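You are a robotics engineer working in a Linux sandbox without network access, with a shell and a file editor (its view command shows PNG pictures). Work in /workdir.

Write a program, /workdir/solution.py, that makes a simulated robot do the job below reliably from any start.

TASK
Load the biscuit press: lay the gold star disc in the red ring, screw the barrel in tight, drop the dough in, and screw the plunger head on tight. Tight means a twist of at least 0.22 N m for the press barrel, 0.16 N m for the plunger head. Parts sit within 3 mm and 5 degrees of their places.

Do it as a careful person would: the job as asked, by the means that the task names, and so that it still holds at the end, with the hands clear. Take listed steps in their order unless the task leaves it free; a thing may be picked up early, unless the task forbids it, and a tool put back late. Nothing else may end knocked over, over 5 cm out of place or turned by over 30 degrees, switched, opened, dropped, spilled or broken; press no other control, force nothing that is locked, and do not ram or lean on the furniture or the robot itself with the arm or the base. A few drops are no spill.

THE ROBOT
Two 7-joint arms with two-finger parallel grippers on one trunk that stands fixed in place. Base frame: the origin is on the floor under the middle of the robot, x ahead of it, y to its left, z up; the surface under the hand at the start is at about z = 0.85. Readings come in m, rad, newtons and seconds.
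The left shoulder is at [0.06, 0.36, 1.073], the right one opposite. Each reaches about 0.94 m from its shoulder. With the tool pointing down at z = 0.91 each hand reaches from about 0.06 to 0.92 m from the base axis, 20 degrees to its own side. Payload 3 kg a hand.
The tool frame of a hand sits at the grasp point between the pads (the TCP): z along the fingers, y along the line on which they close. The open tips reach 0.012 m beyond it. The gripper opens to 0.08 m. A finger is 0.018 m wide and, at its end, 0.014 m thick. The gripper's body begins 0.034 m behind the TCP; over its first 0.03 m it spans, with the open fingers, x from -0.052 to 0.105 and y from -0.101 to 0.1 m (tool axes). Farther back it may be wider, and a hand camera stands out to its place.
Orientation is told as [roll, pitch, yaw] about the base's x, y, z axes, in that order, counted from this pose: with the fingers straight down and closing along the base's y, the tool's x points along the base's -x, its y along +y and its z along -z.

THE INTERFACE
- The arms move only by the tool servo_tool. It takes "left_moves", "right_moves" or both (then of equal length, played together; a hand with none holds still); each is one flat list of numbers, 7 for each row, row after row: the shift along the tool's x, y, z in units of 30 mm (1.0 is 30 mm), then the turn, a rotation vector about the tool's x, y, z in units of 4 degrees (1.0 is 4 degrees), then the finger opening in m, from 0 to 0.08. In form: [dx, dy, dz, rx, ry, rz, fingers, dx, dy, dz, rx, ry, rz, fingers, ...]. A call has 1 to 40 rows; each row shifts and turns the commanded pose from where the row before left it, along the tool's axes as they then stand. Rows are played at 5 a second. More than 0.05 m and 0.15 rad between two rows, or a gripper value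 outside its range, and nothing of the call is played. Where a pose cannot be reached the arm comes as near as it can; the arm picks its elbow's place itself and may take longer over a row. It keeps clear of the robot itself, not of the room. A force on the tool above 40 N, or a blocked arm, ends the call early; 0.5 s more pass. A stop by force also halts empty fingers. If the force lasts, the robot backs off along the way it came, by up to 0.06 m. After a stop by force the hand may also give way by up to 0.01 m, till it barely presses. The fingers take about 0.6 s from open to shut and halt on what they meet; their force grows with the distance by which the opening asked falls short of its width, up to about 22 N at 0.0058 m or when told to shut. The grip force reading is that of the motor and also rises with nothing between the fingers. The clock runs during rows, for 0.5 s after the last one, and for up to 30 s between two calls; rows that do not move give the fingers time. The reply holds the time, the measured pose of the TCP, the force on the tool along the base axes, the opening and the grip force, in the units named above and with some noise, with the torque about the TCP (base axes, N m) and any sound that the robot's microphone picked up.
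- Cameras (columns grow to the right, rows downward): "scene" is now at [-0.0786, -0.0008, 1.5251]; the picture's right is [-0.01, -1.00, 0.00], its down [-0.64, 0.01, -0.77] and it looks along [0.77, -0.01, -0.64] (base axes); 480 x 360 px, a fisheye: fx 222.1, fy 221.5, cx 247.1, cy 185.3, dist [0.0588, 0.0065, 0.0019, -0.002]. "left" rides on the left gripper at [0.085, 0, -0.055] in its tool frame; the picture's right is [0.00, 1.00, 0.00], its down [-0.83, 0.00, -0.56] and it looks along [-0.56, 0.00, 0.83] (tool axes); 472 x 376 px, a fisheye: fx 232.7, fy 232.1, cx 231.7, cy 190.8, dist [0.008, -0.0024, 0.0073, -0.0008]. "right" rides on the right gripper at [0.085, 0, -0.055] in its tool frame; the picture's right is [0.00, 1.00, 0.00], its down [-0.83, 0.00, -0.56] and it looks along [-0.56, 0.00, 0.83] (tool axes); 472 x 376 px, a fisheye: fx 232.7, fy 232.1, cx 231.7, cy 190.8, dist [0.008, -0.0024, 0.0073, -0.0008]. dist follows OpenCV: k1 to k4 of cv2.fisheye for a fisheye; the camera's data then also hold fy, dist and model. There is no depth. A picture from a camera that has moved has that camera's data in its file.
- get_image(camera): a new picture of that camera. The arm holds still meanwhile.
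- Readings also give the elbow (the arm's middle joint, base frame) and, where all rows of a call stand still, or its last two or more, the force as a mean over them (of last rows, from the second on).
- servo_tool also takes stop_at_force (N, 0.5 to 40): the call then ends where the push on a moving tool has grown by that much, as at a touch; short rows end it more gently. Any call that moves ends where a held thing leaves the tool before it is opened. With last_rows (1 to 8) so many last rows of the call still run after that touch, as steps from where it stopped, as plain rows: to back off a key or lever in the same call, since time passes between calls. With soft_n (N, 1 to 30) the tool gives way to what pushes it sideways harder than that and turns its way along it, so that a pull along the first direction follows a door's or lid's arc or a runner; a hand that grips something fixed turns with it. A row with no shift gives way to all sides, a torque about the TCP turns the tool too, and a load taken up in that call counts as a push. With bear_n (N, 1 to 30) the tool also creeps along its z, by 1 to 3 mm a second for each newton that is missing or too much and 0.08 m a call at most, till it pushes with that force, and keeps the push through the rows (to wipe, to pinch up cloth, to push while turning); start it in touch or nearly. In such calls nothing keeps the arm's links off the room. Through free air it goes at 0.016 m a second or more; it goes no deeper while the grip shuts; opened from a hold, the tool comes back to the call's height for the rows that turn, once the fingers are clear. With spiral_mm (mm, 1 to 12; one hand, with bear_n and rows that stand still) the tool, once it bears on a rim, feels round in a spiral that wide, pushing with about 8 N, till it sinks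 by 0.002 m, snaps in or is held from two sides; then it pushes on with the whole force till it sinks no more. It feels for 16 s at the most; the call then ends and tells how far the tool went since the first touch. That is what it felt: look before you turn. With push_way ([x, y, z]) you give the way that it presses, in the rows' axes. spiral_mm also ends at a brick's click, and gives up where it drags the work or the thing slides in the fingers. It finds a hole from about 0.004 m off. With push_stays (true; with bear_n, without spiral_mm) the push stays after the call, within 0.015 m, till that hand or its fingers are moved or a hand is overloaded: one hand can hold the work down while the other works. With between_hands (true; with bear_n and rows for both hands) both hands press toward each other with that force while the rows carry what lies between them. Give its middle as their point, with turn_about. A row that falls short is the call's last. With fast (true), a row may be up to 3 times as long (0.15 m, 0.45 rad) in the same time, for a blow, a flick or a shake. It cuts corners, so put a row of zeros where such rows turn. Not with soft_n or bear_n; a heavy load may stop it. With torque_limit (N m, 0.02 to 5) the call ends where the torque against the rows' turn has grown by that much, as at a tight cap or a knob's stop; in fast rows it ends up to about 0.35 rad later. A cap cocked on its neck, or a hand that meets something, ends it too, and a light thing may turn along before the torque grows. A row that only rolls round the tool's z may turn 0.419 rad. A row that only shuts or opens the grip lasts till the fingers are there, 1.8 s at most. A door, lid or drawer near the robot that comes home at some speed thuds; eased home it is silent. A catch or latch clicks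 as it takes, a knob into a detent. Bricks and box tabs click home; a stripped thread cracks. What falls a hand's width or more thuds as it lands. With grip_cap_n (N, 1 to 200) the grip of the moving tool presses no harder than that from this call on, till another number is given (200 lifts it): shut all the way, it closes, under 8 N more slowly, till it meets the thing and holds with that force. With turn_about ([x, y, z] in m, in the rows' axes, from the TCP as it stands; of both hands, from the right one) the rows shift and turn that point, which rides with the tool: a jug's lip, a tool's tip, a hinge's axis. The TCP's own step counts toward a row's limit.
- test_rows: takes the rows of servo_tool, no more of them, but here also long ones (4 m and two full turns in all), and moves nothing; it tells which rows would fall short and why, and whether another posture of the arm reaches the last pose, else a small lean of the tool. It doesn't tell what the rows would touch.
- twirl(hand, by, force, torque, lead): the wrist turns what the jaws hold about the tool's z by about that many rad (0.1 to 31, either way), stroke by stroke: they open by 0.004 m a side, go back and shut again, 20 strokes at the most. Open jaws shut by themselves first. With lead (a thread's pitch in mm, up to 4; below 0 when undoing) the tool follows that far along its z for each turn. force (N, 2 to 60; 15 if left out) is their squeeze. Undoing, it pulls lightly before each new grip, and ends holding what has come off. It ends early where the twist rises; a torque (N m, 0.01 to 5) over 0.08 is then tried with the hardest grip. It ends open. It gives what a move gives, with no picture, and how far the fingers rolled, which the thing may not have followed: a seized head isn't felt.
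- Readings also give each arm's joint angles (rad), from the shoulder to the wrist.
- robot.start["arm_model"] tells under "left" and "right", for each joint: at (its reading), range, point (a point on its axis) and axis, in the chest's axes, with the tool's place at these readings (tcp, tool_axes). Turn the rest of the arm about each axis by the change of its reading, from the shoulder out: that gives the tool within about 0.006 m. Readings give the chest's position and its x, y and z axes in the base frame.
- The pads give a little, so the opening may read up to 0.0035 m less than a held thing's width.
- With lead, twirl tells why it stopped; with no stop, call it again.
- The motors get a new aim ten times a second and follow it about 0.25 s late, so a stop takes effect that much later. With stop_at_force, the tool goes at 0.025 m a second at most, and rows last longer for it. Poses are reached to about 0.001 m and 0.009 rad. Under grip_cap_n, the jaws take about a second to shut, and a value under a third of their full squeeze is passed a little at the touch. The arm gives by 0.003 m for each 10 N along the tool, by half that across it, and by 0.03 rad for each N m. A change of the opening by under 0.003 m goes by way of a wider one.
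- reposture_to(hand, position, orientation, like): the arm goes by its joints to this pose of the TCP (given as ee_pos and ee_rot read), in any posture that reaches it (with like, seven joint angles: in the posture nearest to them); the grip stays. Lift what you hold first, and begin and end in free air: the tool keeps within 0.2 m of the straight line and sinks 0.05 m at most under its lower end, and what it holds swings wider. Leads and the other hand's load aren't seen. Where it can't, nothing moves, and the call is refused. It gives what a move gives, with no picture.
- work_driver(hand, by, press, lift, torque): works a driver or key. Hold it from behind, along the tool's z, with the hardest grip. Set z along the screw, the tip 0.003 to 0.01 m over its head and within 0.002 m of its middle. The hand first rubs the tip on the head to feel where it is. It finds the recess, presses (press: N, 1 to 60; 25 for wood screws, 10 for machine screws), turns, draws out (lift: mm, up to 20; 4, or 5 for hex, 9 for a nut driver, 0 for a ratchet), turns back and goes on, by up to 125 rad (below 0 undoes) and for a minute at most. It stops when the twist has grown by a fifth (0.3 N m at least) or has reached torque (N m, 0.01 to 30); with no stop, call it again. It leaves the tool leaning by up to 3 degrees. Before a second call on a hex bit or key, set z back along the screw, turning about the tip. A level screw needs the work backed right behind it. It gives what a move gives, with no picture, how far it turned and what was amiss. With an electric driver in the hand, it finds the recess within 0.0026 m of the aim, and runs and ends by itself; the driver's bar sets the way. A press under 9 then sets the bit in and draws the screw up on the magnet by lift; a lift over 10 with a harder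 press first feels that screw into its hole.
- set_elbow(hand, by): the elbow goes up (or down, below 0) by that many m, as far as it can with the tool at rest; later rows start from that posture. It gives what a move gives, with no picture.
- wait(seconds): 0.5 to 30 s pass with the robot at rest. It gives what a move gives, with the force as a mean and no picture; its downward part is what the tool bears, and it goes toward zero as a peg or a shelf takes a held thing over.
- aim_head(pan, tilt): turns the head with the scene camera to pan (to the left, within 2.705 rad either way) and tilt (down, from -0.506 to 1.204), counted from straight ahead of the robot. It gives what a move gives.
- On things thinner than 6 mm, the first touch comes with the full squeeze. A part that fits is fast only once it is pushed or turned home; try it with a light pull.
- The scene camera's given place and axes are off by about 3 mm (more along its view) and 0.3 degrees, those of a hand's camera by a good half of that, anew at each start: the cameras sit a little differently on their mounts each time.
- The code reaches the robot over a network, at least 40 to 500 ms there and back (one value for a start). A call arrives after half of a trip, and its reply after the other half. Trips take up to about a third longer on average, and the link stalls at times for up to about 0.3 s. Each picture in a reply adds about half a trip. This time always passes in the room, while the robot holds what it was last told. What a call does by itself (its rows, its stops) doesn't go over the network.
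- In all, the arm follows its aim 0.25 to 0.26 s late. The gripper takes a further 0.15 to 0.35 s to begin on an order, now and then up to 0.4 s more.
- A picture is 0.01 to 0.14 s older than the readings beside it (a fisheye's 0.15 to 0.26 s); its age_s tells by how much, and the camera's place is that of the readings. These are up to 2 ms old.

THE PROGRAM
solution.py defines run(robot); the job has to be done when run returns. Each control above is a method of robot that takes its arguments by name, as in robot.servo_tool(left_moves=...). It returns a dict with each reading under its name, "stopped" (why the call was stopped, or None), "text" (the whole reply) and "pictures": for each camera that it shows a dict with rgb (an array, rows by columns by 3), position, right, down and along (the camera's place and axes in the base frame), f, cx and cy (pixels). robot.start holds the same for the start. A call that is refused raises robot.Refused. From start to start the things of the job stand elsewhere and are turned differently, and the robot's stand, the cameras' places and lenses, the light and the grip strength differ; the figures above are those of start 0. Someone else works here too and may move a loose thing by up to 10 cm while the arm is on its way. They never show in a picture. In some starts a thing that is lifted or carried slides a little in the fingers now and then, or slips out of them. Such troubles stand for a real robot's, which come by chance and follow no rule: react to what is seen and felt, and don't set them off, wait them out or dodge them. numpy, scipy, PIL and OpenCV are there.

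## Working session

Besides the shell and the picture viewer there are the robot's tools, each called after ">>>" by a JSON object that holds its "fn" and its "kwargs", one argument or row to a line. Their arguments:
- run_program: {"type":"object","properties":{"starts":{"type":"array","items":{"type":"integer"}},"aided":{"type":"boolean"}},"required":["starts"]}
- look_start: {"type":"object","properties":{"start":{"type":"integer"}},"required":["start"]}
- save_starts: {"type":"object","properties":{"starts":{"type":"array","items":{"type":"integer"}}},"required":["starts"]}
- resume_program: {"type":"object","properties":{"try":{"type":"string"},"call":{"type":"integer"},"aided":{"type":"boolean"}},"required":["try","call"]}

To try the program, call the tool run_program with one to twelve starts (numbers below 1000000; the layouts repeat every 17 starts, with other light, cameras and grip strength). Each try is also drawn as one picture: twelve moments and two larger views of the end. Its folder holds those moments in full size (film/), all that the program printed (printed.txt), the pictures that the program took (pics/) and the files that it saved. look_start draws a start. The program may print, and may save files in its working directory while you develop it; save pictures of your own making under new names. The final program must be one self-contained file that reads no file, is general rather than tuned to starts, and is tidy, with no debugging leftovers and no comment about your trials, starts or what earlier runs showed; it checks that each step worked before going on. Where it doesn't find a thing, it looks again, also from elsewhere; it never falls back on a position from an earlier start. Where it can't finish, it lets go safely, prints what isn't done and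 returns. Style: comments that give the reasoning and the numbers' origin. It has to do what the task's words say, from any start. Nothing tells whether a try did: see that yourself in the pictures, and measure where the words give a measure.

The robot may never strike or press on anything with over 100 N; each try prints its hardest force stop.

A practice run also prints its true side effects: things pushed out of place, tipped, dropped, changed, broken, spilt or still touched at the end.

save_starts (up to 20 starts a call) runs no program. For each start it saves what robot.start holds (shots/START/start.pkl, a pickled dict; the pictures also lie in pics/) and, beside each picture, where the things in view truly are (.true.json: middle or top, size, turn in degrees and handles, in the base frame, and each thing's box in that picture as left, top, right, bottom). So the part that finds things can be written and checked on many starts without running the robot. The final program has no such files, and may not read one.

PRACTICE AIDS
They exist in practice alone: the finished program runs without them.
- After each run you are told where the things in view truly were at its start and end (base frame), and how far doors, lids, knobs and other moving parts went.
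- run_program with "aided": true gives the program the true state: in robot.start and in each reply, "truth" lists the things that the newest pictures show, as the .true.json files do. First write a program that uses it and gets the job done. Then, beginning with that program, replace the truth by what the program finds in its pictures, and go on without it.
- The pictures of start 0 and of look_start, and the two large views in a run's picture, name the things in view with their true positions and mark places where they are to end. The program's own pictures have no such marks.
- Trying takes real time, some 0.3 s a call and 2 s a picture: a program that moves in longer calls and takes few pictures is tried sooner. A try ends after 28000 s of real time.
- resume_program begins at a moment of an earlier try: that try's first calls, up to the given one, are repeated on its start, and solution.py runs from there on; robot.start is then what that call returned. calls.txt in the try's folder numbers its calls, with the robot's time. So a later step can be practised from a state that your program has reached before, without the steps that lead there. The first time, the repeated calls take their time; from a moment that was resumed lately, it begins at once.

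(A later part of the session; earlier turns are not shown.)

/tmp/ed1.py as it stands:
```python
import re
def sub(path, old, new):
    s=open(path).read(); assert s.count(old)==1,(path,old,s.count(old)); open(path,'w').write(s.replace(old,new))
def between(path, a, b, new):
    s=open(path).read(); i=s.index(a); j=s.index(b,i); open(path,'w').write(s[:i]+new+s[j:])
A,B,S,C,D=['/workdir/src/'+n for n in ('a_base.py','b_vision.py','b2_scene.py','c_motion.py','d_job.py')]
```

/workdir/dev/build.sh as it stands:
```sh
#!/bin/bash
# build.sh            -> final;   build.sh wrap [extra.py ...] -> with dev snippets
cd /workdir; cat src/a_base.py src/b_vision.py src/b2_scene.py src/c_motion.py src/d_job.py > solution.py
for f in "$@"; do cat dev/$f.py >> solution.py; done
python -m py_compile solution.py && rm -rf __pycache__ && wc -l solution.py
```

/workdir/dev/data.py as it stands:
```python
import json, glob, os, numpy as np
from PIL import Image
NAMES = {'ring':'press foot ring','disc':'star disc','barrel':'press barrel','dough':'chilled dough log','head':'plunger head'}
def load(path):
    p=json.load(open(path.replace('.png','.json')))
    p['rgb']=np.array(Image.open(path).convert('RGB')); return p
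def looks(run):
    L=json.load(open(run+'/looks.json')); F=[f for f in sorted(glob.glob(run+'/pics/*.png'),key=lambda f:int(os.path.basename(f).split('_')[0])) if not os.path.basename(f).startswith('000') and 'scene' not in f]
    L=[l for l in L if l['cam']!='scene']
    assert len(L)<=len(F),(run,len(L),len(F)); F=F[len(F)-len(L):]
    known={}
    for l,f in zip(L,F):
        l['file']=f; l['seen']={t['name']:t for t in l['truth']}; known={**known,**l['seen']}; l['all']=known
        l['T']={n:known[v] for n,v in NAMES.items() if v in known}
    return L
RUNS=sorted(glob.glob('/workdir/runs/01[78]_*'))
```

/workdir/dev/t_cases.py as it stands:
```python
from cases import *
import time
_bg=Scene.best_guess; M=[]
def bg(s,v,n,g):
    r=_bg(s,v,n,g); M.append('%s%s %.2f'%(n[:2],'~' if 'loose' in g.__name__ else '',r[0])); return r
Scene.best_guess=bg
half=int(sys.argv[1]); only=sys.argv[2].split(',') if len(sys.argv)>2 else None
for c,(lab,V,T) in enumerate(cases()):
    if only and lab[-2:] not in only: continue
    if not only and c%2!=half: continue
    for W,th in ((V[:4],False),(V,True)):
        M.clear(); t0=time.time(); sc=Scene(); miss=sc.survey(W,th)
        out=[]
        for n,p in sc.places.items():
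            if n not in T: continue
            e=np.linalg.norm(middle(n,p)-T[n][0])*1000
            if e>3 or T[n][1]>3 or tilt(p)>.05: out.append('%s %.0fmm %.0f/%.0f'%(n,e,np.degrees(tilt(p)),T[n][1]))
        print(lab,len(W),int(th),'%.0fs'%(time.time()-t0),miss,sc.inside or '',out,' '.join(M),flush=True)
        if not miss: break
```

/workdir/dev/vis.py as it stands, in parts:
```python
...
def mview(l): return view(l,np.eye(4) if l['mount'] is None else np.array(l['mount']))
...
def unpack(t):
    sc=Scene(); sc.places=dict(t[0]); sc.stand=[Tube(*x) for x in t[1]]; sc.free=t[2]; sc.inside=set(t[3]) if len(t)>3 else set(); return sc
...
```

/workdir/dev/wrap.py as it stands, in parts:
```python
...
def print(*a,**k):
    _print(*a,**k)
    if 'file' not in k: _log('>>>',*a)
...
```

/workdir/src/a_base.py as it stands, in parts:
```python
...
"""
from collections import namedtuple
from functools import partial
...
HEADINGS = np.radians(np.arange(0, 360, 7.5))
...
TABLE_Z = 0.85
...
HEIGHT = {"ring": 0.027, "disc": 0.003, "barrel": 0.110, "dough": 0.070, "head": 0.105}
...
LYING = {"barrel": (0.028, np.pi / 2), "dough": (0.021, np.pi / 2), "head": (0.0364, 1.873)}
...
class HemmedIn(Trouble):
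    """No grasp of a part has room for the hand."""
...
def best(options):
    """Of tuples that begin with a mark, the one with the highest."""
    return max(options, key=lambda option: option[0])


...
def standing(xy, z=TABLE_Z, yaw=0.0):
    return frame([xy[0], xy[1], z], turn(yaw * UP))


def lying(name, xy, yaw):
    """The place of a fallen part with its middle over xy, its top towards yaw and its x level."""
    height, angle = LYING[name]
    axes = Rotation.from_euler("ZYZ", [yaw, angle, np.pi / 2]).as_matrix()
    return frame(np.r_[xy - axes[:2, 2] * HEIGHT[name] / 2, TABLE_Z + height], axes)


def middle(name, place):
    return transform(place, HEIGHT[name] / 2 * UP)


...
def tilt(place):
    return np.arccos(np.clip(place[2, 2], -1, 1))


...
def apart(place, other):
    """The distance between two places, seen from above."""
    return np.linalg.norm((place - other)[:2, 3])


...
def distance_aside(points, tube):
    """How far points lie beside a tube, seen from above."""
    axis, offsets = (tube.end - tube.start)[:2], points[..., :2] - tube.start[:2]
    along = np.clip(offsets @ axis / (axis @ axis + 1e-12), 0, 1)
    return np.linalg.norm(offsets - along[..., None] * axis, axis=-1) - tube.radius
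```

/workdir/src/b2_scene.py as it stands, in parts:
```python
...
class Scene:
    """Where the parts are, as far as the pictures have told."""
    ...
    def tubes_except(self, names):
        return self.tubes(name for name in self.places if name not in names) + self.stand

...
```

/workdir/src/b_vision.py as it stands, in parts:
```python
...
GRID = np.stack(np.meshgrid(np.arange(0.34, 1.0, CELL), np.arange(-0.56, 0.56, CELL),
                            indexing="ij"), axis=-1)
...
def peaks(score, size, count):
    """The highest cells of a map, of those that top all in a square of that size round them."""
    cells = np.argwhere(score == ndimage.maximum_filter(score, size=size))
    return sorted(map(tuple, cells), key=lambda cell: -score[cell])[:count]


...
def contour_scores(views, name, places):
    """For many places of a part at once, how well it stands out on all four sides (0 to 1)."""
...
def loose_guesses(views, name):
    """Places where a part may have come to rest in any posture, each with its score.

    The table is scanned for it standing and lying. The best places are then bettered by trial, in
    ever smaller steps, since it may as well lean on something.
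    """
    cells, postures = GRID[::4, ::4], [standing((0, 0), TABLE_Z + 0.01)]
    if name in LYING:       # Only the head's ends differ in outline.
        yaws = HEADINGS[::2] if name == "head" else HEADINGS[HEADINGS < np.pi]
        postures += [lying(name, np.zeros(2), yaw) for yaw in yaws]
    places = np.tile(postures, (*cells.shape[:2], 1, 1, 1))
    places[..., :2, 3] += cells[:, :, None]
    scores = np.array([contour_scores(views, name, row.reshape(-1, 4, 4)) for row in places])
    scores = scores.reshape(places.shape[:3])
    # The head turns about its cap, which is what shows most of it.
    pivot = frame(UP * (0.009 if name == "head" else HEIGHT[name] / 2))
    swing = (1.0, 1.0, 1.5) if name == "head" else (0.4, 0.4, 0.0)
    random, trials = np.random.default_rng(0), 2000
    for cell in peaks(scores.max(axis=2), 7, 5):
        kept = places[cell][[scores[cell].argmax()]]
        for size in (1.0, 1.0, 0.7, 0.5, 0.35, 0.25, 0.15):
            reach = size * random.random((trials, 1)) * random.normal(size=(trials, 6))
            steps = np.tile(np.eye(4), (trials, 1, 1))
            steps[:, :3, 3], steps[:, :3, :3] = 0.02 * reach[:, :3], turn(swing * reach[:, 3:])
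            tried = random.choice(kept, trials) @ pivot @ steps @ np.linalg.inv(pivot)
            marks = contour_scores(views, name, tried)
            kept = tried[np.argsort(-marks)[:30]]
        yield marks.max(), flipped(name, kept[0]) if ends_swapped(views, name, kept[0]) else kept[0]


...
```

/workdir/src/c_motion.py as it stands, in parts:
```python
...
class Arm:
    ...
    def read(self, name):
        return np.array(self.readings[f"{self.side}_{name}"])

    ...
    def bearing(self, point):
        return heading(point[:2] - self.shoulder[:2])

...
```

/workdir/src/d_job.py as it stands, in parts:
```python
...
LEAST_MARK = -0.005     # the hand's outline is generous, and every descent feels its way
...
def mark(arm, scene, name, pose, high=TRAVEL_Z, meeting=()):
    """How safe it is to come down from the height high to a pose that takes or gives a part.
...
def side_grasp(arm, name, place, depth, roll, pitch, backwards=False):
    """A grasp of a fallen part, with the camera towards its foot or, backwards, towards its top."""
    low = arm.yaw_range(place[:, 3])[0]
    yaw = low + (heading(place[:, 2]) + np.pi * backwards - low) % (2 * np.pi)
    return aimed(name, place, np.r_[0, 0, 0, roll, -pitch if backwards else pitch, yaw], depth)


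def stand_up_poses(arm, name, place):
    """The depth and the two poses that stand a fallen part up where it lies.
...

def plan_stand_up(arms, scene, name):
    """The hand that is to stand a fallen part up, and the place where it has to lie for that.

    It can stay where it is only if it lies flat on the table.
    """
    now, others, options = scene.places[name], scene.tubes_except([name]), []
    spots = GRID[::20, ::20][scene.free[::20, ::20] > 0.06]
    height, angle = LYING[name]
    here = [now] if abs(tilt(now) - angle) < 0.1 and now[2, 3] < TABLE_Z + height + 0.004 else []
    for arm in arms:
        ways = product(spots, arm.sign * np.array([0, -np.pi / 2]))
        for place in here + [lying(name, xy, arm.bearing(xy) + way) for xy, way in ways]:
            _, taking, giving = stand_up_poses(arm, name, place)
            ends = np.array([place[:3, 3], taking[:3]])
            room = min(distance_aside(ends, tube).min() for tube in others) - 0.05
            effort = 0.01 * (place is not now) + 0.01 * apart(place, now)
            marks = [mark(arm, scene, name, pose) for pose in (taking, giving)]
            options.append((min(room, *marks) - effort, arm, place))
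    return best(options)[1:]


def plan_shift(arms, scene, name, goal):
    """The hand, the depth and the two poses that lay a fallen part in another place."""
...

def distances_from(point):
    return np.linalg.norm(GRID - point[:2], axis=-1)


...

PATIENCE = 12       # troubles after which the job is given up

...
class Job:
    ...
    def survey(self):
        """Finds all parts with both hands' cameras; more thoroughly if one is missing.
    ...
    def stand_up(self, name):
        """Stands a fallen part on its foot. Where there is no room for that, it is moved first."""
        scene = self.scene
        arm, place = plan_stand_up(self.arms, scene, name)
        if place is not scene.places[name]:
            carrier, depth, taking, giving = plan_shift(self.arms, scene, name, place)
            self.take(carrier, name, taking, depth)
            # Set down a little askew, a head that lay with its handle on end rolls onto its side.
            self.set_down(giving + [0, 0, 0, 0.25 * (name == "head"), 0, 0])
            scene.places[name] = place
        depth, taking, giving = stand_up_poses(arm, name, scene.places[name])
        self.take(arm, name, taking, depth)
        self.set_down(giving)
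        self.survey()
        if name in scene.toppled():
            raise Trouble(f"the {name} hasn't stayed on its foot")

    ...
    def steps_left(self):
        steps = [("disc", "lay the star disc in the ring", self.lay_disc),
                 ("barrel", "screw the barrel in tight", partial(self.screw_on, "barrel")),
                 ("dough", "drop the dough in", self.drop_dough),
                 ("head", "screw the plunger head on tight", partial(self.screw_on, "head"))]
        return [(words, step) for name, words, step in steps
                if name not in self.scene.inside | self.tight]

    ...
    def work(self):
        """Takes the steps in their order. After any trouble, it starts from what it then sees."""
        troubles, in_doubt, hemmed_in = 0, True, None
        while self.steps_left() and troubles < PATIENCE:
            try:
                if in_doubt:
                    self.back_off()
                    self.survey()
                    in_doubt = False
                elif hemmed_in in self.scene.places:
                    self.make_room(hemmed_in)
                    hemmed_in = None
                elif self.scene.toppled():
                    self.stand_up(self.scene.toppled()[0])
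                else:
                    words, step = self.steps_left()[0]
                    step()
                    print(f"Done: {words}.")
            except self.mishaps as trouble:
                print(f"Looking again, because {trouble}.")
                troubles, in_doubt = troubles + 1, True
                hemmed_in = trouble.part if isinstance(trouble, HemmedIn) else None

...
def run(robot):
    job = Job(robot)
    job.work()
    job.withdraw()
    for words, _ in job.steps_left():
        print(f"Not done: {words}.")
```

```bash
cd /workdir; cat > /tmp/ed7.py <<'EOF'
exec(open('/tmp/ed1.py').read())
between(D,'def plan_stand_up(','def distances_from','''def stand_up_places(arms, scene, name):
    """The hands that could stand a fallen part up and where it has to lie for that, best first.

    It can stay where it is only if it lies flat on the table.
    """
    now, others, options = scene.places[name], scene.tubes_except([name]), []
    spots = GRID[::20, ::20][scene.free[::20, ::20] > 0.06]
    height, angle = LYING[name]
    here = [now] if abs(tilt(now) - angle) < 0.1 and now[2, 3] < TABLE_Z + height + 0.004 else []
    for arm in arms:
        ways = product(spots, arm.sign * np.array([0, -np.pi / 2]))
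        for place in here + [lying(name, xy, arm.bearing(xy) + way) for xy, way in ways]:
            _, taking, giving = stand_up_poses(arm, name, place)
            ends = np.array([place[:3, 3], taking[:3]])
            room = min([distance_aside(ends, tube).min() - 0.05 for tube in others]
                       + [mark(arm, scene, name, pose) for pose in (taking, giving)])
            if room >= LEAST_MARK:
                effort = 0.01 * (place is not now) + 0.02 * apart(place, now)
                options.append((room - effort, arm, place))
    return [option[1:] for option in sorted(options, key=lambda option: -option[0])]


def plan_stand_up(arms, scene, name):
    """The hand that is to stand a fallen part up, and the place where it has to lie for that.

    If it lies elsewhere now, this also gives the hand, the depth and the two poses that move it.
    """
    def rate(place, arm, depth, lean, backwards):
        pitch = tilt(place) - np.pi / 2 + lean[1]
        pose = side_grasp(arm, name, place, depth, lean[0], pitch, backwards)
        return mark(arm, scene, name, pose) - 0.005 * np.hypot(*lean), pose

    now = scene.places[name]
    depths = [0.05] if name == "head" else HEIGHT[name] * np.array([0.5, 0.35, 0.65, 0.2, 0.8])
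    leans = ([(roll, 0) for roll in (0, 0.25, -0.25, 0.45, -0.45)]
             + [(0, pitch) for pitch in (0.3, -0.3, 0.6, -0.6)])
    takings = [(*rate(now, *way), way) for way in product(arms, depths, leans, (False, True))]
    for arm, place in stand_up_places(arms, scene, name):
        if place is now:
            return arm, place, None
        shifts = []
        for room, taking, way in (taking for taking in takings if taking[0] >= LEAST_MARK):
            room_there, giving = rate(place, *way)
            shifts.append((min(room, room_there), *way[:2], taking, giving))
        if shifts and best(shifts)[0] >= LEAST_MARK:
            return arm, place, best(shifts)[1:]
    raise HemmedIn(name)


''')
sub(D,'''        arm, place = plan_stand_up(self.arms, scene, name)
        if place is not scene.places[name]:
            carrier, depth, taking, giving = plan_shift(self.arms, scene, name, place)
''','''        arm, place, shift = plan_stand_up(self.arms, scene, name)
        if shift:
            carrier, depth, taking, giving = shift
''')
sub(D,'''        for room, taking, way in (taking for taking in takings if taking[0] >= LEAST_MARK):
''','''        for room, taking, way in takings:
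''')
sub(D,'''(False, True))]
    for arm, place in stand''','''(False, True))]
    takings = [option for option in takings if option[0] >= LEAST_MARK]
    for arm, place in stand''')
EOF
python /tmp/ed7.py && dev/build.sh wrap; cd dev; cat > /tmp/v.py <<'EOF'
import sys; sys.path.insert(0,'/workdir/dev')
from vis import *
import time
sc=unpack(pickle.load(open('sc51.pkl','rb')))
for n in ('barrel','head'):
    t0=time.time(); arm,place,sh=plan_stand_up(ARMS,sc,n); print(arm.side,middle(n,place),middle(n,sc.places[n]),sh and (sh[0].side,*sh[1:]),time.time()-t0)
EOF
python /tmp/v.py; cd ..; sed -i "s/^_P=.*/_P={'ring':0.3,'disc':0,'barrel':0.4,'dough':0.7,'head':0.7}/" dev/inject.py; dev/build.sh wrap inject
```

```text
1733 solution.py
right [ 0.58 -0.28  0.88] [0.76 0.33 0.88] ('left', np.float64(0.07150000000000001), array([ 0.75,  0.31,  0.88, -0.25, -0.  ,  0.95]), array([ 0.56, -0.28,  0.88, -0.25,  0.  ,  0.15])) 1.0645430088043213
right [ 0.7  -0.24  0.87] [ 0.76 -0.02  0.87] ('right', 0.05, array([ 0.76, -0.02,  0.87,  0.  ,  0.29,  3.33]), array([ 0.7 , -0.24,  0.87,  0.  ,  0.3 , -1.39])) 0.7236945629119873
1759 solution.py
```

```bash
cd /workdir; for r in runs/039* runs/04[0-4]*; do echo $r $(stat -c %y $r/printed.txt | cut -c12-19) $(tail -1 $r/log.txt); done; nproc; uptime; ps aux --sort=-%cpu | head -5
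```

```text
runs/039_start121 02:06:00 214 664.0 end, cpu 21.20559094 {'servo_tool': [183, 528.7199999999999], 'get_image': [30, 53.86000000000002], 'reposture_to': [1, 1.84]}
runs/040_start50 02:27:59 316 888.2 end, cpu 310.206854574 {'servo_tool': [253, 655.8399999999995], 'get_image': [61, 95.64999999999999], 'reposture_to': [2, 4.0]}
runs/041_start58 03:16:01 342 1400.7 end, cpu 1633.392181602 {'servo_tool': [205, 834.4300000000004], 'get_image': [134, 218.51000000000008], 'reposture_to': [3, 6.24]}
runs/042_start58 04:18:17 675 2072.8 end, cpu 1675.606405335 {'servo_tool': [485, 1475.4300000000007], 'get_image': [184, 293.6200000000001], 'reposture_to': [6, 10.47]}
runs/043_start59 05:03:08 288 1235.6 end, cpu 1087.109672699 {'servo_tool': [168, 995.7499999999998], 'get_image': [120, 210.64]}
runs/044_start51 06:17:33 291 1253.4 end, cpu 2368.676157769 {'servo_tool': [168, 1317.5199999999993], 'get_image': [120, 229.70999999999998], 'reposture_to': [3, 6.28]}
2
 06:22:59 up 13:37,  0 users,  load average: 0.63, 0.68, 0.69
USER       PID %CPU %MEM    VSZ   RSS TTY      STAT START   TIME COMMAND
root         1  0.4  0.3  68416 13932 ?        S<Ll Dec21   3:27 /process_api --firecracker-init --addr 0.0.0.0:2024 --max-ws-buffer-size 32768 --block-local-connections --log-vsock-port 5002 --control-vsock-port 5001 --listen-vsock-port 2024 --tcp-readiness-only --auth-required
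root      7954  0.4  0.0      0     0 ?        I    05:11   0:17 [kdamond.0]
root        39  0.0  0.0      0     0 ?        S    Dec21   0:12 [kcompactd0]
```

```bash
cd /workdir/dev; cat > /tmp/v.py <<'EOF'
import sys; sys.path.insert(0,'/workdir/dev')
from vis import *
import cProfile,pstats
L=[l for l in looks('/workdir/runs/044_start51') if l['tag']=='survey'][:10]; V=[mview(l) for l in L]
sc=Scene()
cProfile.run('sc.survey(V,True)','/tmp/prof'); pstats.Stats('/tmp/prof').sort_stats('cumtime').print_stats(22)
EOF
python /tmp/v.py | cut -c1-130 | tail -28
```

```text
   Ordered by: cumulative time
   List reduced from 296 to 22 due to restriction <22>

   ncalls  tottime  percall  cumtime  percall filename:lineno(function)
        1    0.000    0.000  137.900  137.900 {built-in method builtins.exec}
        1    0.000    0.000  137.900  137.900 <string>:1(<module>)
        1    0.000    0.000  137.900  137.900 <string>:772(survey)
        5    0.000    0.000  134.534   26.907 <string>:751(search)
        7    0.006    0.001  134.533   19.219 <string>:737(best_guess)
       12    0.094    0.008  113.169    9.431 <string>:571(loose_guesses)
      236   25.530    0.108  112.962    0.479 <string>:531(contour_scores)
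     3540    2.573    0.001   72.146    0.020 <string>:508(contrast)
    14617   39.301    0.003   44.864    0.003 <string>:238(project)
    10620    2.932    0.000   41.364    0.004 <string>:512(<genexpr>)
     5355   13.799    0.003   25.069    0.005 <string>:246(shows)
    99107   20.926    0.000   20.926    0.000 {method 'reduce' of 'numpy.ufunc' objects}
    13/11    0.008    0.001   16.257    1.478 <string>:487(standing_guesses)
       80    0.286    0.004   14.219    0.178 <string>:459(colour_score)
      230    0.017    0.000   12.021    0.052 <string>:445(overhead)
    13702    2.584    0.000    8.952    0.001 <string>:84(unit)
    12338    0.088    0.000    8.781    0.001 <string>:255(sample)
    12338    7.567    0.001    7.567    0.001 {remap}
       16    0.082    0.005    5.096    0.319 <string>:376(fit)
    29185    0.057    0.000    5.000    0.000 {method 'sum' of 'numpy.ndarray' objects}
```

```bash
cd /workdir; cat > /tmp/ed8.py <<'EOF'
exec(open('/tmp/ed1.py').read())
between(B,'    The table is scanned for it standing','    # The head turns about its cap','''    The table is scanned for it standing and lying, in every second view to save time, and twice
    as finely for the barrel, which shows by its edges alone. The best places are then bettered by
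    trial, in ever smaller steps, since it may as well lean on something.
    """
    stride, yaws = {"barrel": (4, HEADINGS[:24]), "dough": (6, HEADINGS[:24:2]),
                    "head": (6, HEADINGS[::2])}.get(name, (6, []))
    postures = [standing((0, 0), TABLE_Z + 0.01)] + [lying(name, np.zeros(2), yaw) for yaw in yaws]
    cells = GRID[::stride, ::stride]
    places = np.tile(postures, (*cells.shape[:2], 1, 1, 1))
    places[..., :2, 3] += cells[:, :, None]
    scores = np.reshape([contour_scores(views[::2], name, row.reshape(-1, 4, 4)) for row in places],
                        places.shape[:3])
''')
sub(B,'''in every second view to save time, and twice
    as finely for the barrel, which''','''in every second view to save time, and most
    finely for the barrel, which''')
sub(B,'default_rng(0), 2000','default_rng(0), 1200')
sub(B,'peaks(scores.max(axis=2), 7, 5)','peaks(scores.max(axis=2), 5, 5)')
sub(A,'from collections import namedtuple','from collections import Counter, namedtuple')
sub(D,'PATIENCE = 12       # troubles after which the job is given up','''# The job is given up after so many troubles in all, or so many of one kind.
MOST_TROUBLES, MOST_REPEATS = 15, 4''')
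sub(D,'''        troubles, in_doubt, hemmed_in = 0, True, None
        while self.steps_left() and troubles < PATIENCE:
''','''        troubles, in_doubt, hemmed_in = Counter(), True, None
        while self.steps_left():
''')
sub(D,'''                print(f"Looking again, because {trouble}.")
                troubles, in_doubt = troubles + 1, True
''','''                troubles[str(trouble)] += 1
                if troubles.total() >= MOST_TROUBLES or troubles[str(trouble)] >= MOST_REPEATS:
                    print(f"Giving up, because {trouble}.")
                    return
                print(f"Looking again, because {trouble}.")
                in_doubt = True
''')
EOF
python /tmp/ed8.py && dev/build.sh wrap inject; cd dev; (python t_cases.py 0 50,58,55 > /tmp/c0.txt 2>&1 &) ; python t_cases.py 1 51,59,54 > /tmp/c1.txt 2>&1; sleep 15; cat /tmp/c0.txt /tmp/c1.txt | grep " 10 1"
```

```text
1765 solution.py
start50 10 1 73s []  ['head 1mm 23/23'] he 0.23 he~ 0.64 ba 0.60 ri 0.72 di 0.94 do 0.75
start55 10 1 95s ['barrel']  ['head 2mm 107/107'] he 0.00 he~ 0.80 ba 0.00 ba~ 0.10 ri 0.73 di 0.94 do 0.78
start58 10 1 72s []  ['head 3mm 100/100', 'dough 1mm 74/75'] he 0.06 he~ 0.64 ba 0.52 ri 0.66 di 0.95 do 0.09 do~ 0.56
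start51 10 1 105s []  ['head 1mm 108/108', 'barrel 2mm 91/90', 'disc 1mm 18/18', 'dough 4mm 0/0'] he 0.00 he~ 0.69 ba 0.00 ba~ 0.28 ri 0.76 di 0.72 do 0.79
start54 10 1 61s []  ['head 1mm 108/108'] he 0.00 he~ 0.82 ba 0.75 ri 0.81 di 0.96 do 0.87
start59 10 1 96s []  ['head 2mm 107/108', 'barrel 1mm 99/99', 'disc 0mm 14/14'] he 0.00 he~ 0.71 ba 0.00 ba~ 0.36 ri 0.73 di 0.90 do 0.67
```

>>> {"fn": "run_program", "kwargs": {
  "starts": [200,201,202,203,204,205],
  "aided": true
}}

```text
start 200: the program ran to its end; ended at 748 s after 372 calls; force stops 0; side effects: press head was dropped, not set down; press dough was dropped, not set down; picture: runs/045_start200/film.png
truly, at the start (base frame, m): press foot ring middle [0.746, -0.081, 0.863], turned -123.0 degrees; star disc middle [0.553, 0.155, 0.873], turned -80.0 degrees; chilled dough log middle [0.66, -0.015, 0.885], turned 169.0 degrees; press barrel middle [0.725, 0.256, 0.905], turned -135.0 degrees; plunger head middle [0.693, 0.093, 0.902], turned -24.0 degrees; flower disc middle [0.54, 0.226, 0.873], turned -80.0 degrees; disc stand middle [0.553, 0.155, 0.861], turned -80.0 degrees; dough dish middle [0.568, -0.035, 0.857], turned -90.0 degrees; ribbon disc middle [0.565, 0.084, 0.873], turned -80.0 degrees
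truly, at the end (base frame, m): press foot ring middle [0.566, -0.158, 0.863], turned -116.0 degrees; press barrel middle [0.566, -0.158, 0.92], turned 111.0 degrees; plunger head middle [0.566, -0.158, 1.016], turned -62.0 degrees; flower disc middle [0.54, 0.226, 0.873], turned -80.0 degrees; disc stand middle [0.553, 0.155, 0.861], turned -80.0 degrees; ribbon disc middle [0.565, 0.084, 0.873], turned -80.0 degrees
INJECTED ring row 5 of 17 from [ 0.746 -0.081] -> [0.684, -0.108, 0.863] tilt 0 
Looking again, because the ring isn't where it was.
Done: lay the star disc in the ring.
Done: screw the barrel in tight.
INJECTED dough row 7 of 18 from [ 0.66  -0.014] -> [0.632, -0.065, 0.885] tilt 0 
Looking again, because the dough has slipped out.
Done: drop the dough in.
INJECTED head row 6 of 23 from [0.693 0.092] -> [0.677, 0.064, 0.902] tilt 0 
Looking again, because the head has slipped out.
Done: screw the plunger head on tight.

start 201: the program ran to its end; ended at 972 s after 399 calls; force stops 0; side effects: none; picture: runs/045_start201/film.png
truly, at the start (base frame, m): press foot ring middle [0.743, -0.046, 0.863], turned -56.0 degrees; star disc middle [0.716, 0.211, 0.873], turned -106.0 degrees; chilled dough log middle [0.58, 0.074, 0.885], turned -96.0 degrees; press barrel middle [0.651, 0.029, 0.905], turned -93.0 degrees; plunger head middle [0.609, -0.218, 0.902], turned 6.0 degrees; dough dish middle [0.618, -0.085, 0.857], turned -90.0 degrees; ribbon disc middle [0.696, 0.142, 0.873], turned -106.0 degrees; flower disc middle [0.737, 0.28, 0.873], turned -106.0 degrees; disc stand middle [0.716, 0.211, 0.861], turned -106.0 degrees
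truly, at the end (base frame, m): press foot ring middle [0.584, 0.168, 0.863], turned -89.0 degrees; press barrel middle [0.584, 0.168, 0.92], turned -142.0 degrees; plunger head middle [0.584, 0.168, 1.016], turned 24.0 degrees; flower disc middle [0.737, 0.28, 0.873], turned -106.0 degrees
Looking again, because the ring isn't where it was.
Done: lay the star disc in the ring.
Done: screw the barrel in tight.
Done: drop the dough in.
INJECTED head row 14 of 27 from [ 0.609 -0.217] -> [0.659, -0.12, 0.873] tilt 110 
Looking again, because the head has slipped out.
Looking again, because the right hand didn't get there (stopped in row 8 (right hand): the held thing left the tool; the commanded pose is now the measured one).
Done: screw the plunger head on tight.

start 202: the program ran to its end; ended at 607 s after 308 calls; force stops 0; side effects: none; picture: runs/045_start202/film.png
truly, at the start (base frame, m): press foot ring middle [0.613, 0.022, 0.863], turned -5.0 degrees; star disc middle [0.547, 0.256, 0.873], turned -120.0 degrees; chilled dough log middle [0.559, -0.14, 0.885], turned 19.0 degrees; press barrel middle [0.709, 0.048, 0.905], turned -89.0 degrees; plunger head middle [0.695, -0.125, 0.902], turned 21.0 degrees; flower disc middle [0.583, 0.318, 0.873], turned -120.0 degrees; disc stand middle [0.547, 0.256, 0.861], turned -120.0 degrees; ribbon disc middle [0.51, 0.194, 0.873], turned -120.0 degrees; dough dish middle [0.518, -0.035, 0.857], turned -90.0 degrees; drying cloth middle [0.852, 0.238, 0.851]
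truly, at the end (base frame, m): press foot ring middle [0.625, 0.056, 0.863], turned -77.0 degrees; press barrel middle [0.625, 0.056, 0.92], turned 164.0 degrees; plunger head middle [0.625, 0.056, 1.016], turned -20.0 degrees; flower disc middle [0.583, 0.318, 0.873], turned -120.0 degrees; disc stand middle [0.547, 0.256, 0.861], turned -120.0 degrees; ribbon disc middle [0.51, 0.194, 0.873], turned -120.0 degrees
Done: lay the star disc in the ring.
Done: screw the barrel in tight.
Done: drop the dough in.
INJECTED head row 9 of 20 from [ 0.694 -0.125] -> [0.654, -0.045, 0.902] tilt 0 
Looking again, because the head has slipped out.
Done: screw the plunger head on tight.

start 203: the program ran to its end; ended at 985 s after 401 calls; force stops 1, the hardest at 40 N; side effects: press dough was dropped, not set down; press head was dropped, not set down; picture: runs/045_start203/film.png
truly, at the start (base frame, m): press foot ring middle [0.758, 0.043, 0.863], turned 5.0 degrees; star disc middle [0.662, 0.267, 0.873], turned -87.0 degrees; chilled dough log middle [0.569, 0.205, 0.885], turned -27.0 degrees; press barrel middle [0.618, 0.1, 0.905], turned -52.0 degrees; plunger head middle [0.779, -0.127, 0.902], turned -61.0 degrees; dough dish middle [0.618, -0.035, 0.857], turned -90.0 degrees; flower disc middle [0.658, 0.339, 0.873], turned -87.0 degrees; disc stand middle [0.662, 0.267, 0.861], turned -87.0 degrees; ribbon disc middle [0.666, 0.195, 0.873], turned -87.0 degrees
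truly, at the end (base frame, m): press foot ring middle [0.605, -0.145, 0.863], turned -64.0 degrees; press barrel middle [0.605, -0.145, 0.92], turned -114.0 degrees; plunger head middle [0.852, -0.036, 0.871], turned 177.0 degrees; flower disc middle [0.658, 0.339, 0.873], turned -87.0 degrees; disc stand middle [0.662, 0.267, 0.861], turned -87.0 degrees; ribbon disc middle [0.666, 0.195, 0.873], turned -87.0 degrees
INJECTED ring row 8 of 19 from [0.758 0.044] -> [0.763, 0.045, 0.863] tilt 0 
Looking again, because the left hand didn't get there (stopped in row 8 (left hand): the held thing left the tool; the commanded pose is now the measured one).
Looking again, because the left hand didn't get there (stopped in row 10 (left hand): the held thing left the tool; the commanded pose is now the measured one).
Looking again, because the ring isn't where it was.
Done: lay the star disc in the ring.
Done: screw the barrel in tight.
Looking again, because the left hand didn't get there (stopped in row 15 (left hand): the held thing left the tool; the commanded pose is now the measured one).
Done: drop the dough in.
INJECTED head row 9 of 26 from [ 0.78  -0.127] -> [0.852, -0.036, 0.871] tilt 108 
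Looking again, because the head has slipped out.
Looking again, because the hand met something on its way down to the head.
Looking again, because the hand met something on its way down to the head.
Looking again, because the hand met something on its way down to the head.
Giving up, because the hand met something on its way down to the head.
Not done: screw the plunger head on tight.

start 204: the program ran to its end; ended at 831 s after 359 calls; force stops 0; side effects: press dough was dropped, not set down; press head was dropped, not set down; picture: runs/045_start204/film.png
truly, at the start (base frame, m): press foot ring middle [0.621, 0.069, 0.863], turned -72.0 degrees; star disc middle [0.644, 0.274, 0.873], turned -89.0 degrees; chilled dough log middle [0.717, -0.154, 0.885], turned -179.0 degrees; press barrel middle [0.559, -0.193, 0.905], turned -160.0 degrees; plunger head middle [0.746, -0.034, 0.902], turned 75.0 degrees; ribbon disc middle [0.645, 0.202, 0.873], turned -89.0 degrees; disc stand middle [0.644, 0.274, 0.861], turned -89.0 degrees; flower disc middle [0.643, 0.346, 0.873], turned -89.0 degrees; dough dish middle [0.568, -0.035, 0.857], turned -90.0 degrees; pastry brush middle [0.87, -0.35, 0.855], turned -78.0 degrees; drying cloth middle [0.902, 0.239, 0.851]; tapered steel bowl middle [0.91, -0.03, 0.88], turned -90.0 degrees
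truly, at the end (base frame, m): press foot ring middle [0.634, 0.057, 0.863], turned -133.0 degrees; press barrel middle [0.634, 0.057, 0.92], turned -99.0 degrees; plunger head middle [0.634, 0.057, 1.016], turned 14.0 degrees; flower disc middle [0.643, 0.346, 0.873], turned -89.0 degrees; disc stand middle [0.644, 0.274, 0.861], turned -89.0 degrees; ribbon disc middle [0.645, 0.202, 0.873], turned -89.0 degrees
Done: lay the star disc in the ring.
INJECTED barrel row 7 of 19 from [ 0.56  -0.192] -> [0.597, -0.14, 0.878] tilt 90 
Looking again, because the barrel has slipped out.
Done: lay the star disc in the ring.
Done: screw the barrel in tight.
INJECTED dough row 6 of 21 from [ 0.717 -0.154] -> [0.67, -0.108, 0.885] tilt 0 
Looking again, because the dough has slipped out.
Done: drop the dough in.
INJECTED head row 7 of 19 from [ 0.747 -0.034] -> [0.704, -0.002, 0.902] tilt 0 
Looking again, because the head has slipped out.
Done: screw the plunger head on tight.

start 205: the program ran to its end; ended at 1185 s after 523 calls; force stops 1, the hardest at 40 N; side effects: none; picture: runs/045_start205/film.png
truly, at the start (base frame, m): press foot ring middle [0.751, 0.005, 0.863], turned 150.0 degrees; star disc middle [0.732, 0.207, 0.873], turned -89.0 degrees; chilled dough log middle [0.563, -0.04, 0.885], turned 102.0 degrees; press barrel middle [0.621, 0.038, 0.905], turned -18.0 degrees; plunger head middle [0.727, -0.207, 0.902], turned -158.0 degrees; dough dish middle [0.618, -0.085, 0.857], turned -90.0 degrees; ribbon disc middle [0.734, 0.135, 0.873], turned -89.0 degrees; flower disc middle [0.731, 0.279, 0.873], turned -89.0 degrees; disc stand middle [0.732, 0.207, 0.861], turned -89.0 degrees
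truly, at the end (base frame, m): press foot ring middle [0.63, 0.139, 0.863], turned -66.0 degrees; press barrel middle [0.63, 0.139, 0.92], turned -103.0 degrees; plunger head middle [0.63, 0.139, 1.016], turned 170.0 degrees; flower disc middle [0.731, 0.279, 0.873], turned -89.0 degrees
INJECTED ring row 10 of 40 from [0.751 0.004] -> [0.729, 0.021, 0.863] tilt 0 
Looking again, because the ring isn't where it was.
Looking again, because the ring isn't where it was.
Looking again, because the right hand didn't get there (stopped in row 9 (right hand): the held thing left the tool; the commanded pose is now the measured one).
Done: lay the star disc in the ring.
INJECTED barrel row 2 of 13 from [0.623 0.038] -> [0.622, 0.041, 0.905] tilt 0 
Looking again, because the barrel has slipped out.
Done: lay the star disc in the ring.
Done: screw the barrel in tight.
INJECTED dough row 5 of 19 from [ 0.563 -0.041] -> [0.576, -0.029, 0.885] tilt 0 
Looking again, because the dough has slipped out.
Done: drop the dough in.
INJECTED head row 10 of 26 from [ 0.726 -0.207] -> [0.811, -0.357, 0.871] tilt 108 
Looking again, because the right hand didn't get there (stopped in row 10 (right hand): the held thing left the tool; the commanded pose is now the measured one).
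Looking again, because the head doesn't go into the barrel.
Done: screw the plunger head on tight.
```

```bash
cd /workdir; grep -h -B6 -A3 "40 N\|above" runs/045_start20[35]/log.txt | grep -v "guess\|before stroke" | cut -c1-220; echo; grep -B12 -A8 "doesn't go into" runs/045_start205/log.txt | cut -c1-200; echo; grep -A200 "INJECTED head" runs/045_start203/log.txt | grep -v guess | cut -c1-200 | head -24; echo; grep -h "feel_down True.*('[bh]" runs/045*/log.txt | cut -c1-130
```

```text
189  433.1 feel_down False [ 0.5955 -0.1489  0.9438] foot None
191  440.1 twist 3.19 12 {'swing': 0.14, 'limit': 0.12} 0.0 [ 0.596  -0.1483  0.9419] q7 -0.405 F [-1.9 -1.2 13.5] T -0.01
197  451.3 follow grasp barrel True sup 0.94 sight 0.65 err [ 0.5 -0.7  1.3] tilt 0.2/0
200  458.5 feel_down False [ 0.5956 -0.1485  0.9421] foot None
204  463.3    STOP stopped in row 2 (right hand): the force on the tool passed its limit at 40 N (the readings are from after the stop); the commanded pose is now the me
204  463.3       | stopped in row 2 (right hand): the force on the tool passed its limit at 40 N (the readings are from after the stop); the commanded pose is now the measured one
205  466.3       | stopped in row 10 (right hand): the torque grew by the amount asked; the commanded pose is now the measured one
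205  466.3 twist 4.47 28 {'swing': 0.07, 'limit': 0.29700000000000004} 0.29700000000000004 [ 0.5992 -0.1471  0.9409] q7 -2.876 F [-0.4 -0.2  2. ] T 0.02
209  470.9       | stopped in row 3 (right hand): the torque grew by the amount asked; the commanded pose is now the measured one
--
216  497.7 feel_down False [0.5956 0.1395 0.9465] foot None
218  507.7 twist 5.25 12 {'swing': 0.14, 'limit': 0.12} 0.0 [0.5958 0.1394 0.9439] q7 -2.918 F [-2.9  2.2 11.4] T 0.03
225  523.9 follow grasp barrel True sup 0.94 sight 0.66 err [ 0.3  0.4 -0.4] tilt 0.4/0
228  531.6 feel_down False [0.5957 0.1412 0.9438] foot None
235  550.2    STOP stopped in row 14 (left hand): the force on the tool passed its limit at 40 N (the readings are from after the stop); the commanded pose is now the me
235  550.2       | stopped in row 14 (left hand): the force on the tool passed its limit at 40 N (the readings are from after the stop); the commanded pose is now the measured one
235  550.2 twist 4.48 28 {'swing': 0.07, 'limit': 0.29700000000000004} 0.0 [0.5984 0.1387 0.9409] q7 -1.344 F [-0.1  1.4  0.6] T -0.03
241  562.3 follow grasp barrel True sup 0.92 sight 0.67 err [ 0.3  0.7 -0.1] tilt 0.3/0
244  570.2 feel_down False [0.5988 0.1388 0.9427] foot None

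384  893.1 follow grasp head True sup 0.68 sight 0.93 err [ 0.2 -0.3  0.5] tilt 0.0/0
387  897.1 follow grasp head True sup 0.80 sight 0.92 err [ 0.1 -0.1  0.5] tilt 0.0/0
388  901.0 feel_down False [ 0.6977 -0.4077  0.9505] foot None
390  903.3 TOOK head right [ 0.7006 -0.4036  0.9488  0.003  -0.002  -0.065 ] w 0.013 F 36.6 q [-0.099  0.41   0.033  1.833 -0.012  0.897  0.003]
390  903.3 PICKED head sup 0.80 sight 0.92 err [ 0.1 -0.1 -0.5] tilt 0.0/0 [ 0.6 -0.8 98.8]
392  910.1 held head sup 0.95 sight 0.78 err [ 0.2 -0.5  0.1] tilt 0.8/0 foot in tool [ 1.3 -0.8 98.7]
392  910.1 follow put_on ring+barrel True sup 0.84 sight 0.31 err [ 0.5 -0.2 -0.4] tilt 0.0/0
394  912.2 held head sup 0.95 sight 0.78 err [ 0.3 -0.7 -0.1] tilt 0.2/0 foot in tool [ 1.4 -0.6 98.7]
394  912.2 follow put_on ring+barrel True sup 0.81 sight 0.29 err [ 0.7  0.2 -0.4] tilt 0.0/0
398  918.0    STOP stopped in row 4 (right hand): the force on the tool changed by as much as was asked; the commanded pose now lies on the row's line, as far along as t
398  918.0 feel_down True [0.6061 0.1342 1.0743] foot ('head', array([0.6066, 0.1339, 0.9756]), 0.9755)
398  918.0 SCREWED head rel b-r 323 h-b 267
398  918.0 >>> Looking again, because the head doesn't go into the barrel.
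401  928.2    STOP stopped in row 8 (right hand): the force on the tool changed by as much as was asked; the commanded pose now lies on the row's line, as far along as t
401  928.2 feel_down True [ 0.6997 -0.4012  0.9548] foot ('head', array([ 0.6981, -0.4012,  0.8561]), 0.856)
403  931.1 let go
405  935.0 parked right [-0.089 -0.538 -0.007  2.349 -0.007  1.33  -0.093] [ 0.4476 -0.3983  1.1677 -0.004   0.002  -0.    ]
411  945.8 parked left [ 0.047 -0.534 -0.117  2.339 -0.063  1.337 -0.037] [0.4497 0.3981 1.1699 0.002  0.002  0.004 ]
415  951.7    guess head standing_guesses 0.70
415  951.7    guess barrel standing_guesses 0.55
415  951.7 survey False [] {'disc', 'dough'} head [ 0.7   -0.413  0.85 ] err [ 1.6 -2.4  0.5] tilt 0.0/0; barrel [0.606 0.134 0.865] err [ 0.8  0.5 -0. ] tilt 0.0/0; ring [0.606 0.134 0.85 ] err [0.8 

272  591.8 >>> INJECTED head row 9 of 26 from [ 0.78  -0.127] -> [0.852, -0.036, 0.871] tilt 108 
272  591.8 held head sup 0.87 sight 0.84 err [-246.9 -111.6  176.2] tilt 0.3/108 foot in tool [  0.1 -30.2  94.9]
272  591.8 SCREWED head rel b-r 310 h-b 291
272  591.8 >>> Looking again, because the head has slipped out.
274  595.8 parked right [-0.15  -0.527  0.04   2.339  0.017  1.333 -0.119] [ 0.4502 -0.3998  1.1693 -0.003   0.003  -0.    ]
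279  603.8 parked left [-0.389 -0.55   0.232  2.337  0.124  1.346 -0.22 ] [ 0.4487  0.3997  1.1703 -0.002   0.002  -0.002 ]
283  609.3 survey False ['head'] {'dough', 'disc'} barrel [ 0.605 -0.146  0.865] err [ 0.3 -0.9  0. ] tilt 0.0/0; ring [ 0.605 -0.146  0.85 ] err [ 0.3 -0.9  0.5] tilt 0.0/0
284  616.9 parked right [-0.168 -0.529  0.052  2.347  0.03   1.319 -0.126] [ 0.4508 -0.3998  1.1662  0.002  -0.003  -0.003 ]
291  632.6 parked left [-0.396 -0.55   0.234  2.334  0.126  1.346 -0.223] [ 0.4494  0.4017  1.1718  0.     -0.001   0.002 ]
297  645.5 survey True [] {'dough', 'disc'} head [ 0.85  -0.088  0.888] err [ 1.3 -2.6  0.4] tilt 108.1/108; barrel [ 0.605 -0.146  0.865] err [ 0.3 -0.9 -0.3] tilt 0.0/0; ring [ 0.605 -0.146  0.85 ] 
298  678.1 parked right [-0.166 -0.532  0.049  2.342  0.03   1.333 -0.127] [ 0.4488 -0.4008  1.1687  0.003   0.004  -0.004 ]
300  682.6 follow grasp head True sup 0.69 sight 0.97 err [-0.1 -0.3  0.7] tilt 107.4/108
303  686.4 follow grasp head True sup 0.67 sight 0.88 err [-0.  -0.5  1.2] tilt 107.3/108
304  689.5    STOP stopped in row 10 (left hand): the force on the tool changed by as much as was asked; the commanded pose now lies on the row's line, as far along as t
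304  689.5 feel_down True [ 0.8524 -0.0358  0.9197] foot None
304  689.5 >>> Looking again, because the hand met something on its way down to the head.
310  700.0 parked left [-0.154 -0.538  0.045  2.356  0.026  1.321 -0.119] [ 0.4484  0.3982  1.1656 -0.002  -0.002   0.003 ]
314  705.4 survey False ['head'] {'dough', 'disc'} barrel [ 0.605 -0.146  0.865] err [ 0.4 -0.8  0. ] tilt 0.0/0; ring [ 0.605 -0.146  0.85 ] err [ 0.4 -0.8  0.5] tilt 0.0/0
315  712.5 parked right [-0.206 -0.534  0.086  2.34   0.045  1.335 -0.138] [ 0.449  -0.3996  1.1696  0.002   0.002  -0.005 ]
322  728.2 parked left [-0.12  -0.529  0.016  2.337  0.01   1.337 -0.112] [ 0.45    0.3992  1.1699 -0.003   0.004  -0.004 ]
328  741.0 survey True [] {'dough', 'disc'} head [ 0.849 -0.088  0.888] err [ 0.9 -2.5  0.8] tilt 108.3/108; barrel [ 0.605 -0.146  0.865] err [ 0.3 -0.8 -0. ] tilt 0.0/0; ring [ 0.605 -0.146  0.85 ] 
329  773.6 parked right [-0.178 -0.538  0.065  2.349  0.038  1.325 -0.136] [ 0.449  -0.3981  1.1677  0.003  -0.003   0.004 ]
331  778.1 follow grasp head True sup 0.70 sight 0.97 err [-0.5 -0.7  0.8] tilt 107.4/108
334  782.1 follow grasp head True sup 0.65 sight 0.87 err [ 0.2 -1.   0.9] tilt 107.9/108

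108  227.2 feel_down True [ 0.5536 -0.1646  0.9616] foot ('barrel', array([ 0.5554, -0.1649,  0.8736]), 0.874)
271  550.8 feel_down True [ 0.5641 -0.161   1.0704] foot ('head', array([ 0.565 , -0.1607,  0.9718]), 0.9721)
101  236.7 feel_down True [0.5779 0.177  0.9627] foot ('barrel', array([0.5775, 0.1766, 0.8739]), 0.8738)
277  700.0 feel_down True [ 0.6242 -0.3201  0.8783] foot ('head', array([ 0.5724, -0.3276,  0.8943]), 0.8943)
291  730.8 feel_down True [ 0.6385 -0.3176  0.9278] foot ('head', array([ 0.6167, -0.3197,  0.8598]), 0.8598)
322  793.5 feel_down True [0.5797 0.1698 1.0709] foot ('head', array([0.5795, 0.1704, 0.9718]), 0.9719)
 83  162.7 feel_down True [0.5927 0.0658 0.9626] foot ('barrel', array([0.5926, 0.0656, 0.8744]), 0.8738)
213  422.0 feel_down True [0.5992 0.0564 1.0707] foot ('head', array([0.599 , 0.0576, 0.9723]), 0.9719)
144  315.5 feel_down True [ 0.5939 -0.1466  0.9622] foot ('barrel', array([ 0.5946, -0.1458,  0.8743]), 0.8742)
103  270.1 feel_down True [ 0.5479 -0.2852  0.8759] foot ('barrel', array([ 0.526 , -0.2885,  0.8768]), 0.8768)
117  297.5 feel_down True [ 0.6231 -0.2739  0.9496] foot ('barrel', array([ 0.621 , -0.2748,  0.8517]), 0.8517)
149  365.4 feel_down True [0.6229 0.0685 0.9626] foot ('barrel', array([0.6222, 0.0684, 0.8742]), 0.8739)
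288  668.5 feel_down True [0.6255 0.0575 1.0715] foot ('head', array([0.6257, 0.0583, 0.9724]), 0.9723)
180  410.2 feel_down True [0.5929 0.1395 0.9616] foot ('barrel', array([0.5935, 0.1403, 0.8743]), 0.8739)
355  826.1 feel_down True [ 0.6996 -0.3979  0.8785] foot ('head', array([ 0.6998, -0.451 ,  0.8945]), 0.8945)
368  854.5 feel_down True [ 0.7018 -0.3819  0.925 ] foot ('head', array([ 0.6999, -0.4028,  0.858 ]), 0.858)
398  918.0 feel_down True [0.6061 0.1342 1.0743] foot ('head', array([0.6066, 0.1339, 0.9756]), 0.9755)
401  928.2 feel_down True [ 0.6997 -0.4012  0.9548] foot ('head', array([ 0.6981, -0.4012,  0.8561]), 0.856)
430  985.5 feel_down True [0.6069 0.1325 1.0716] foot ('head', array([0.6075, 0.1333, 0.9724]), 0.9723)
```

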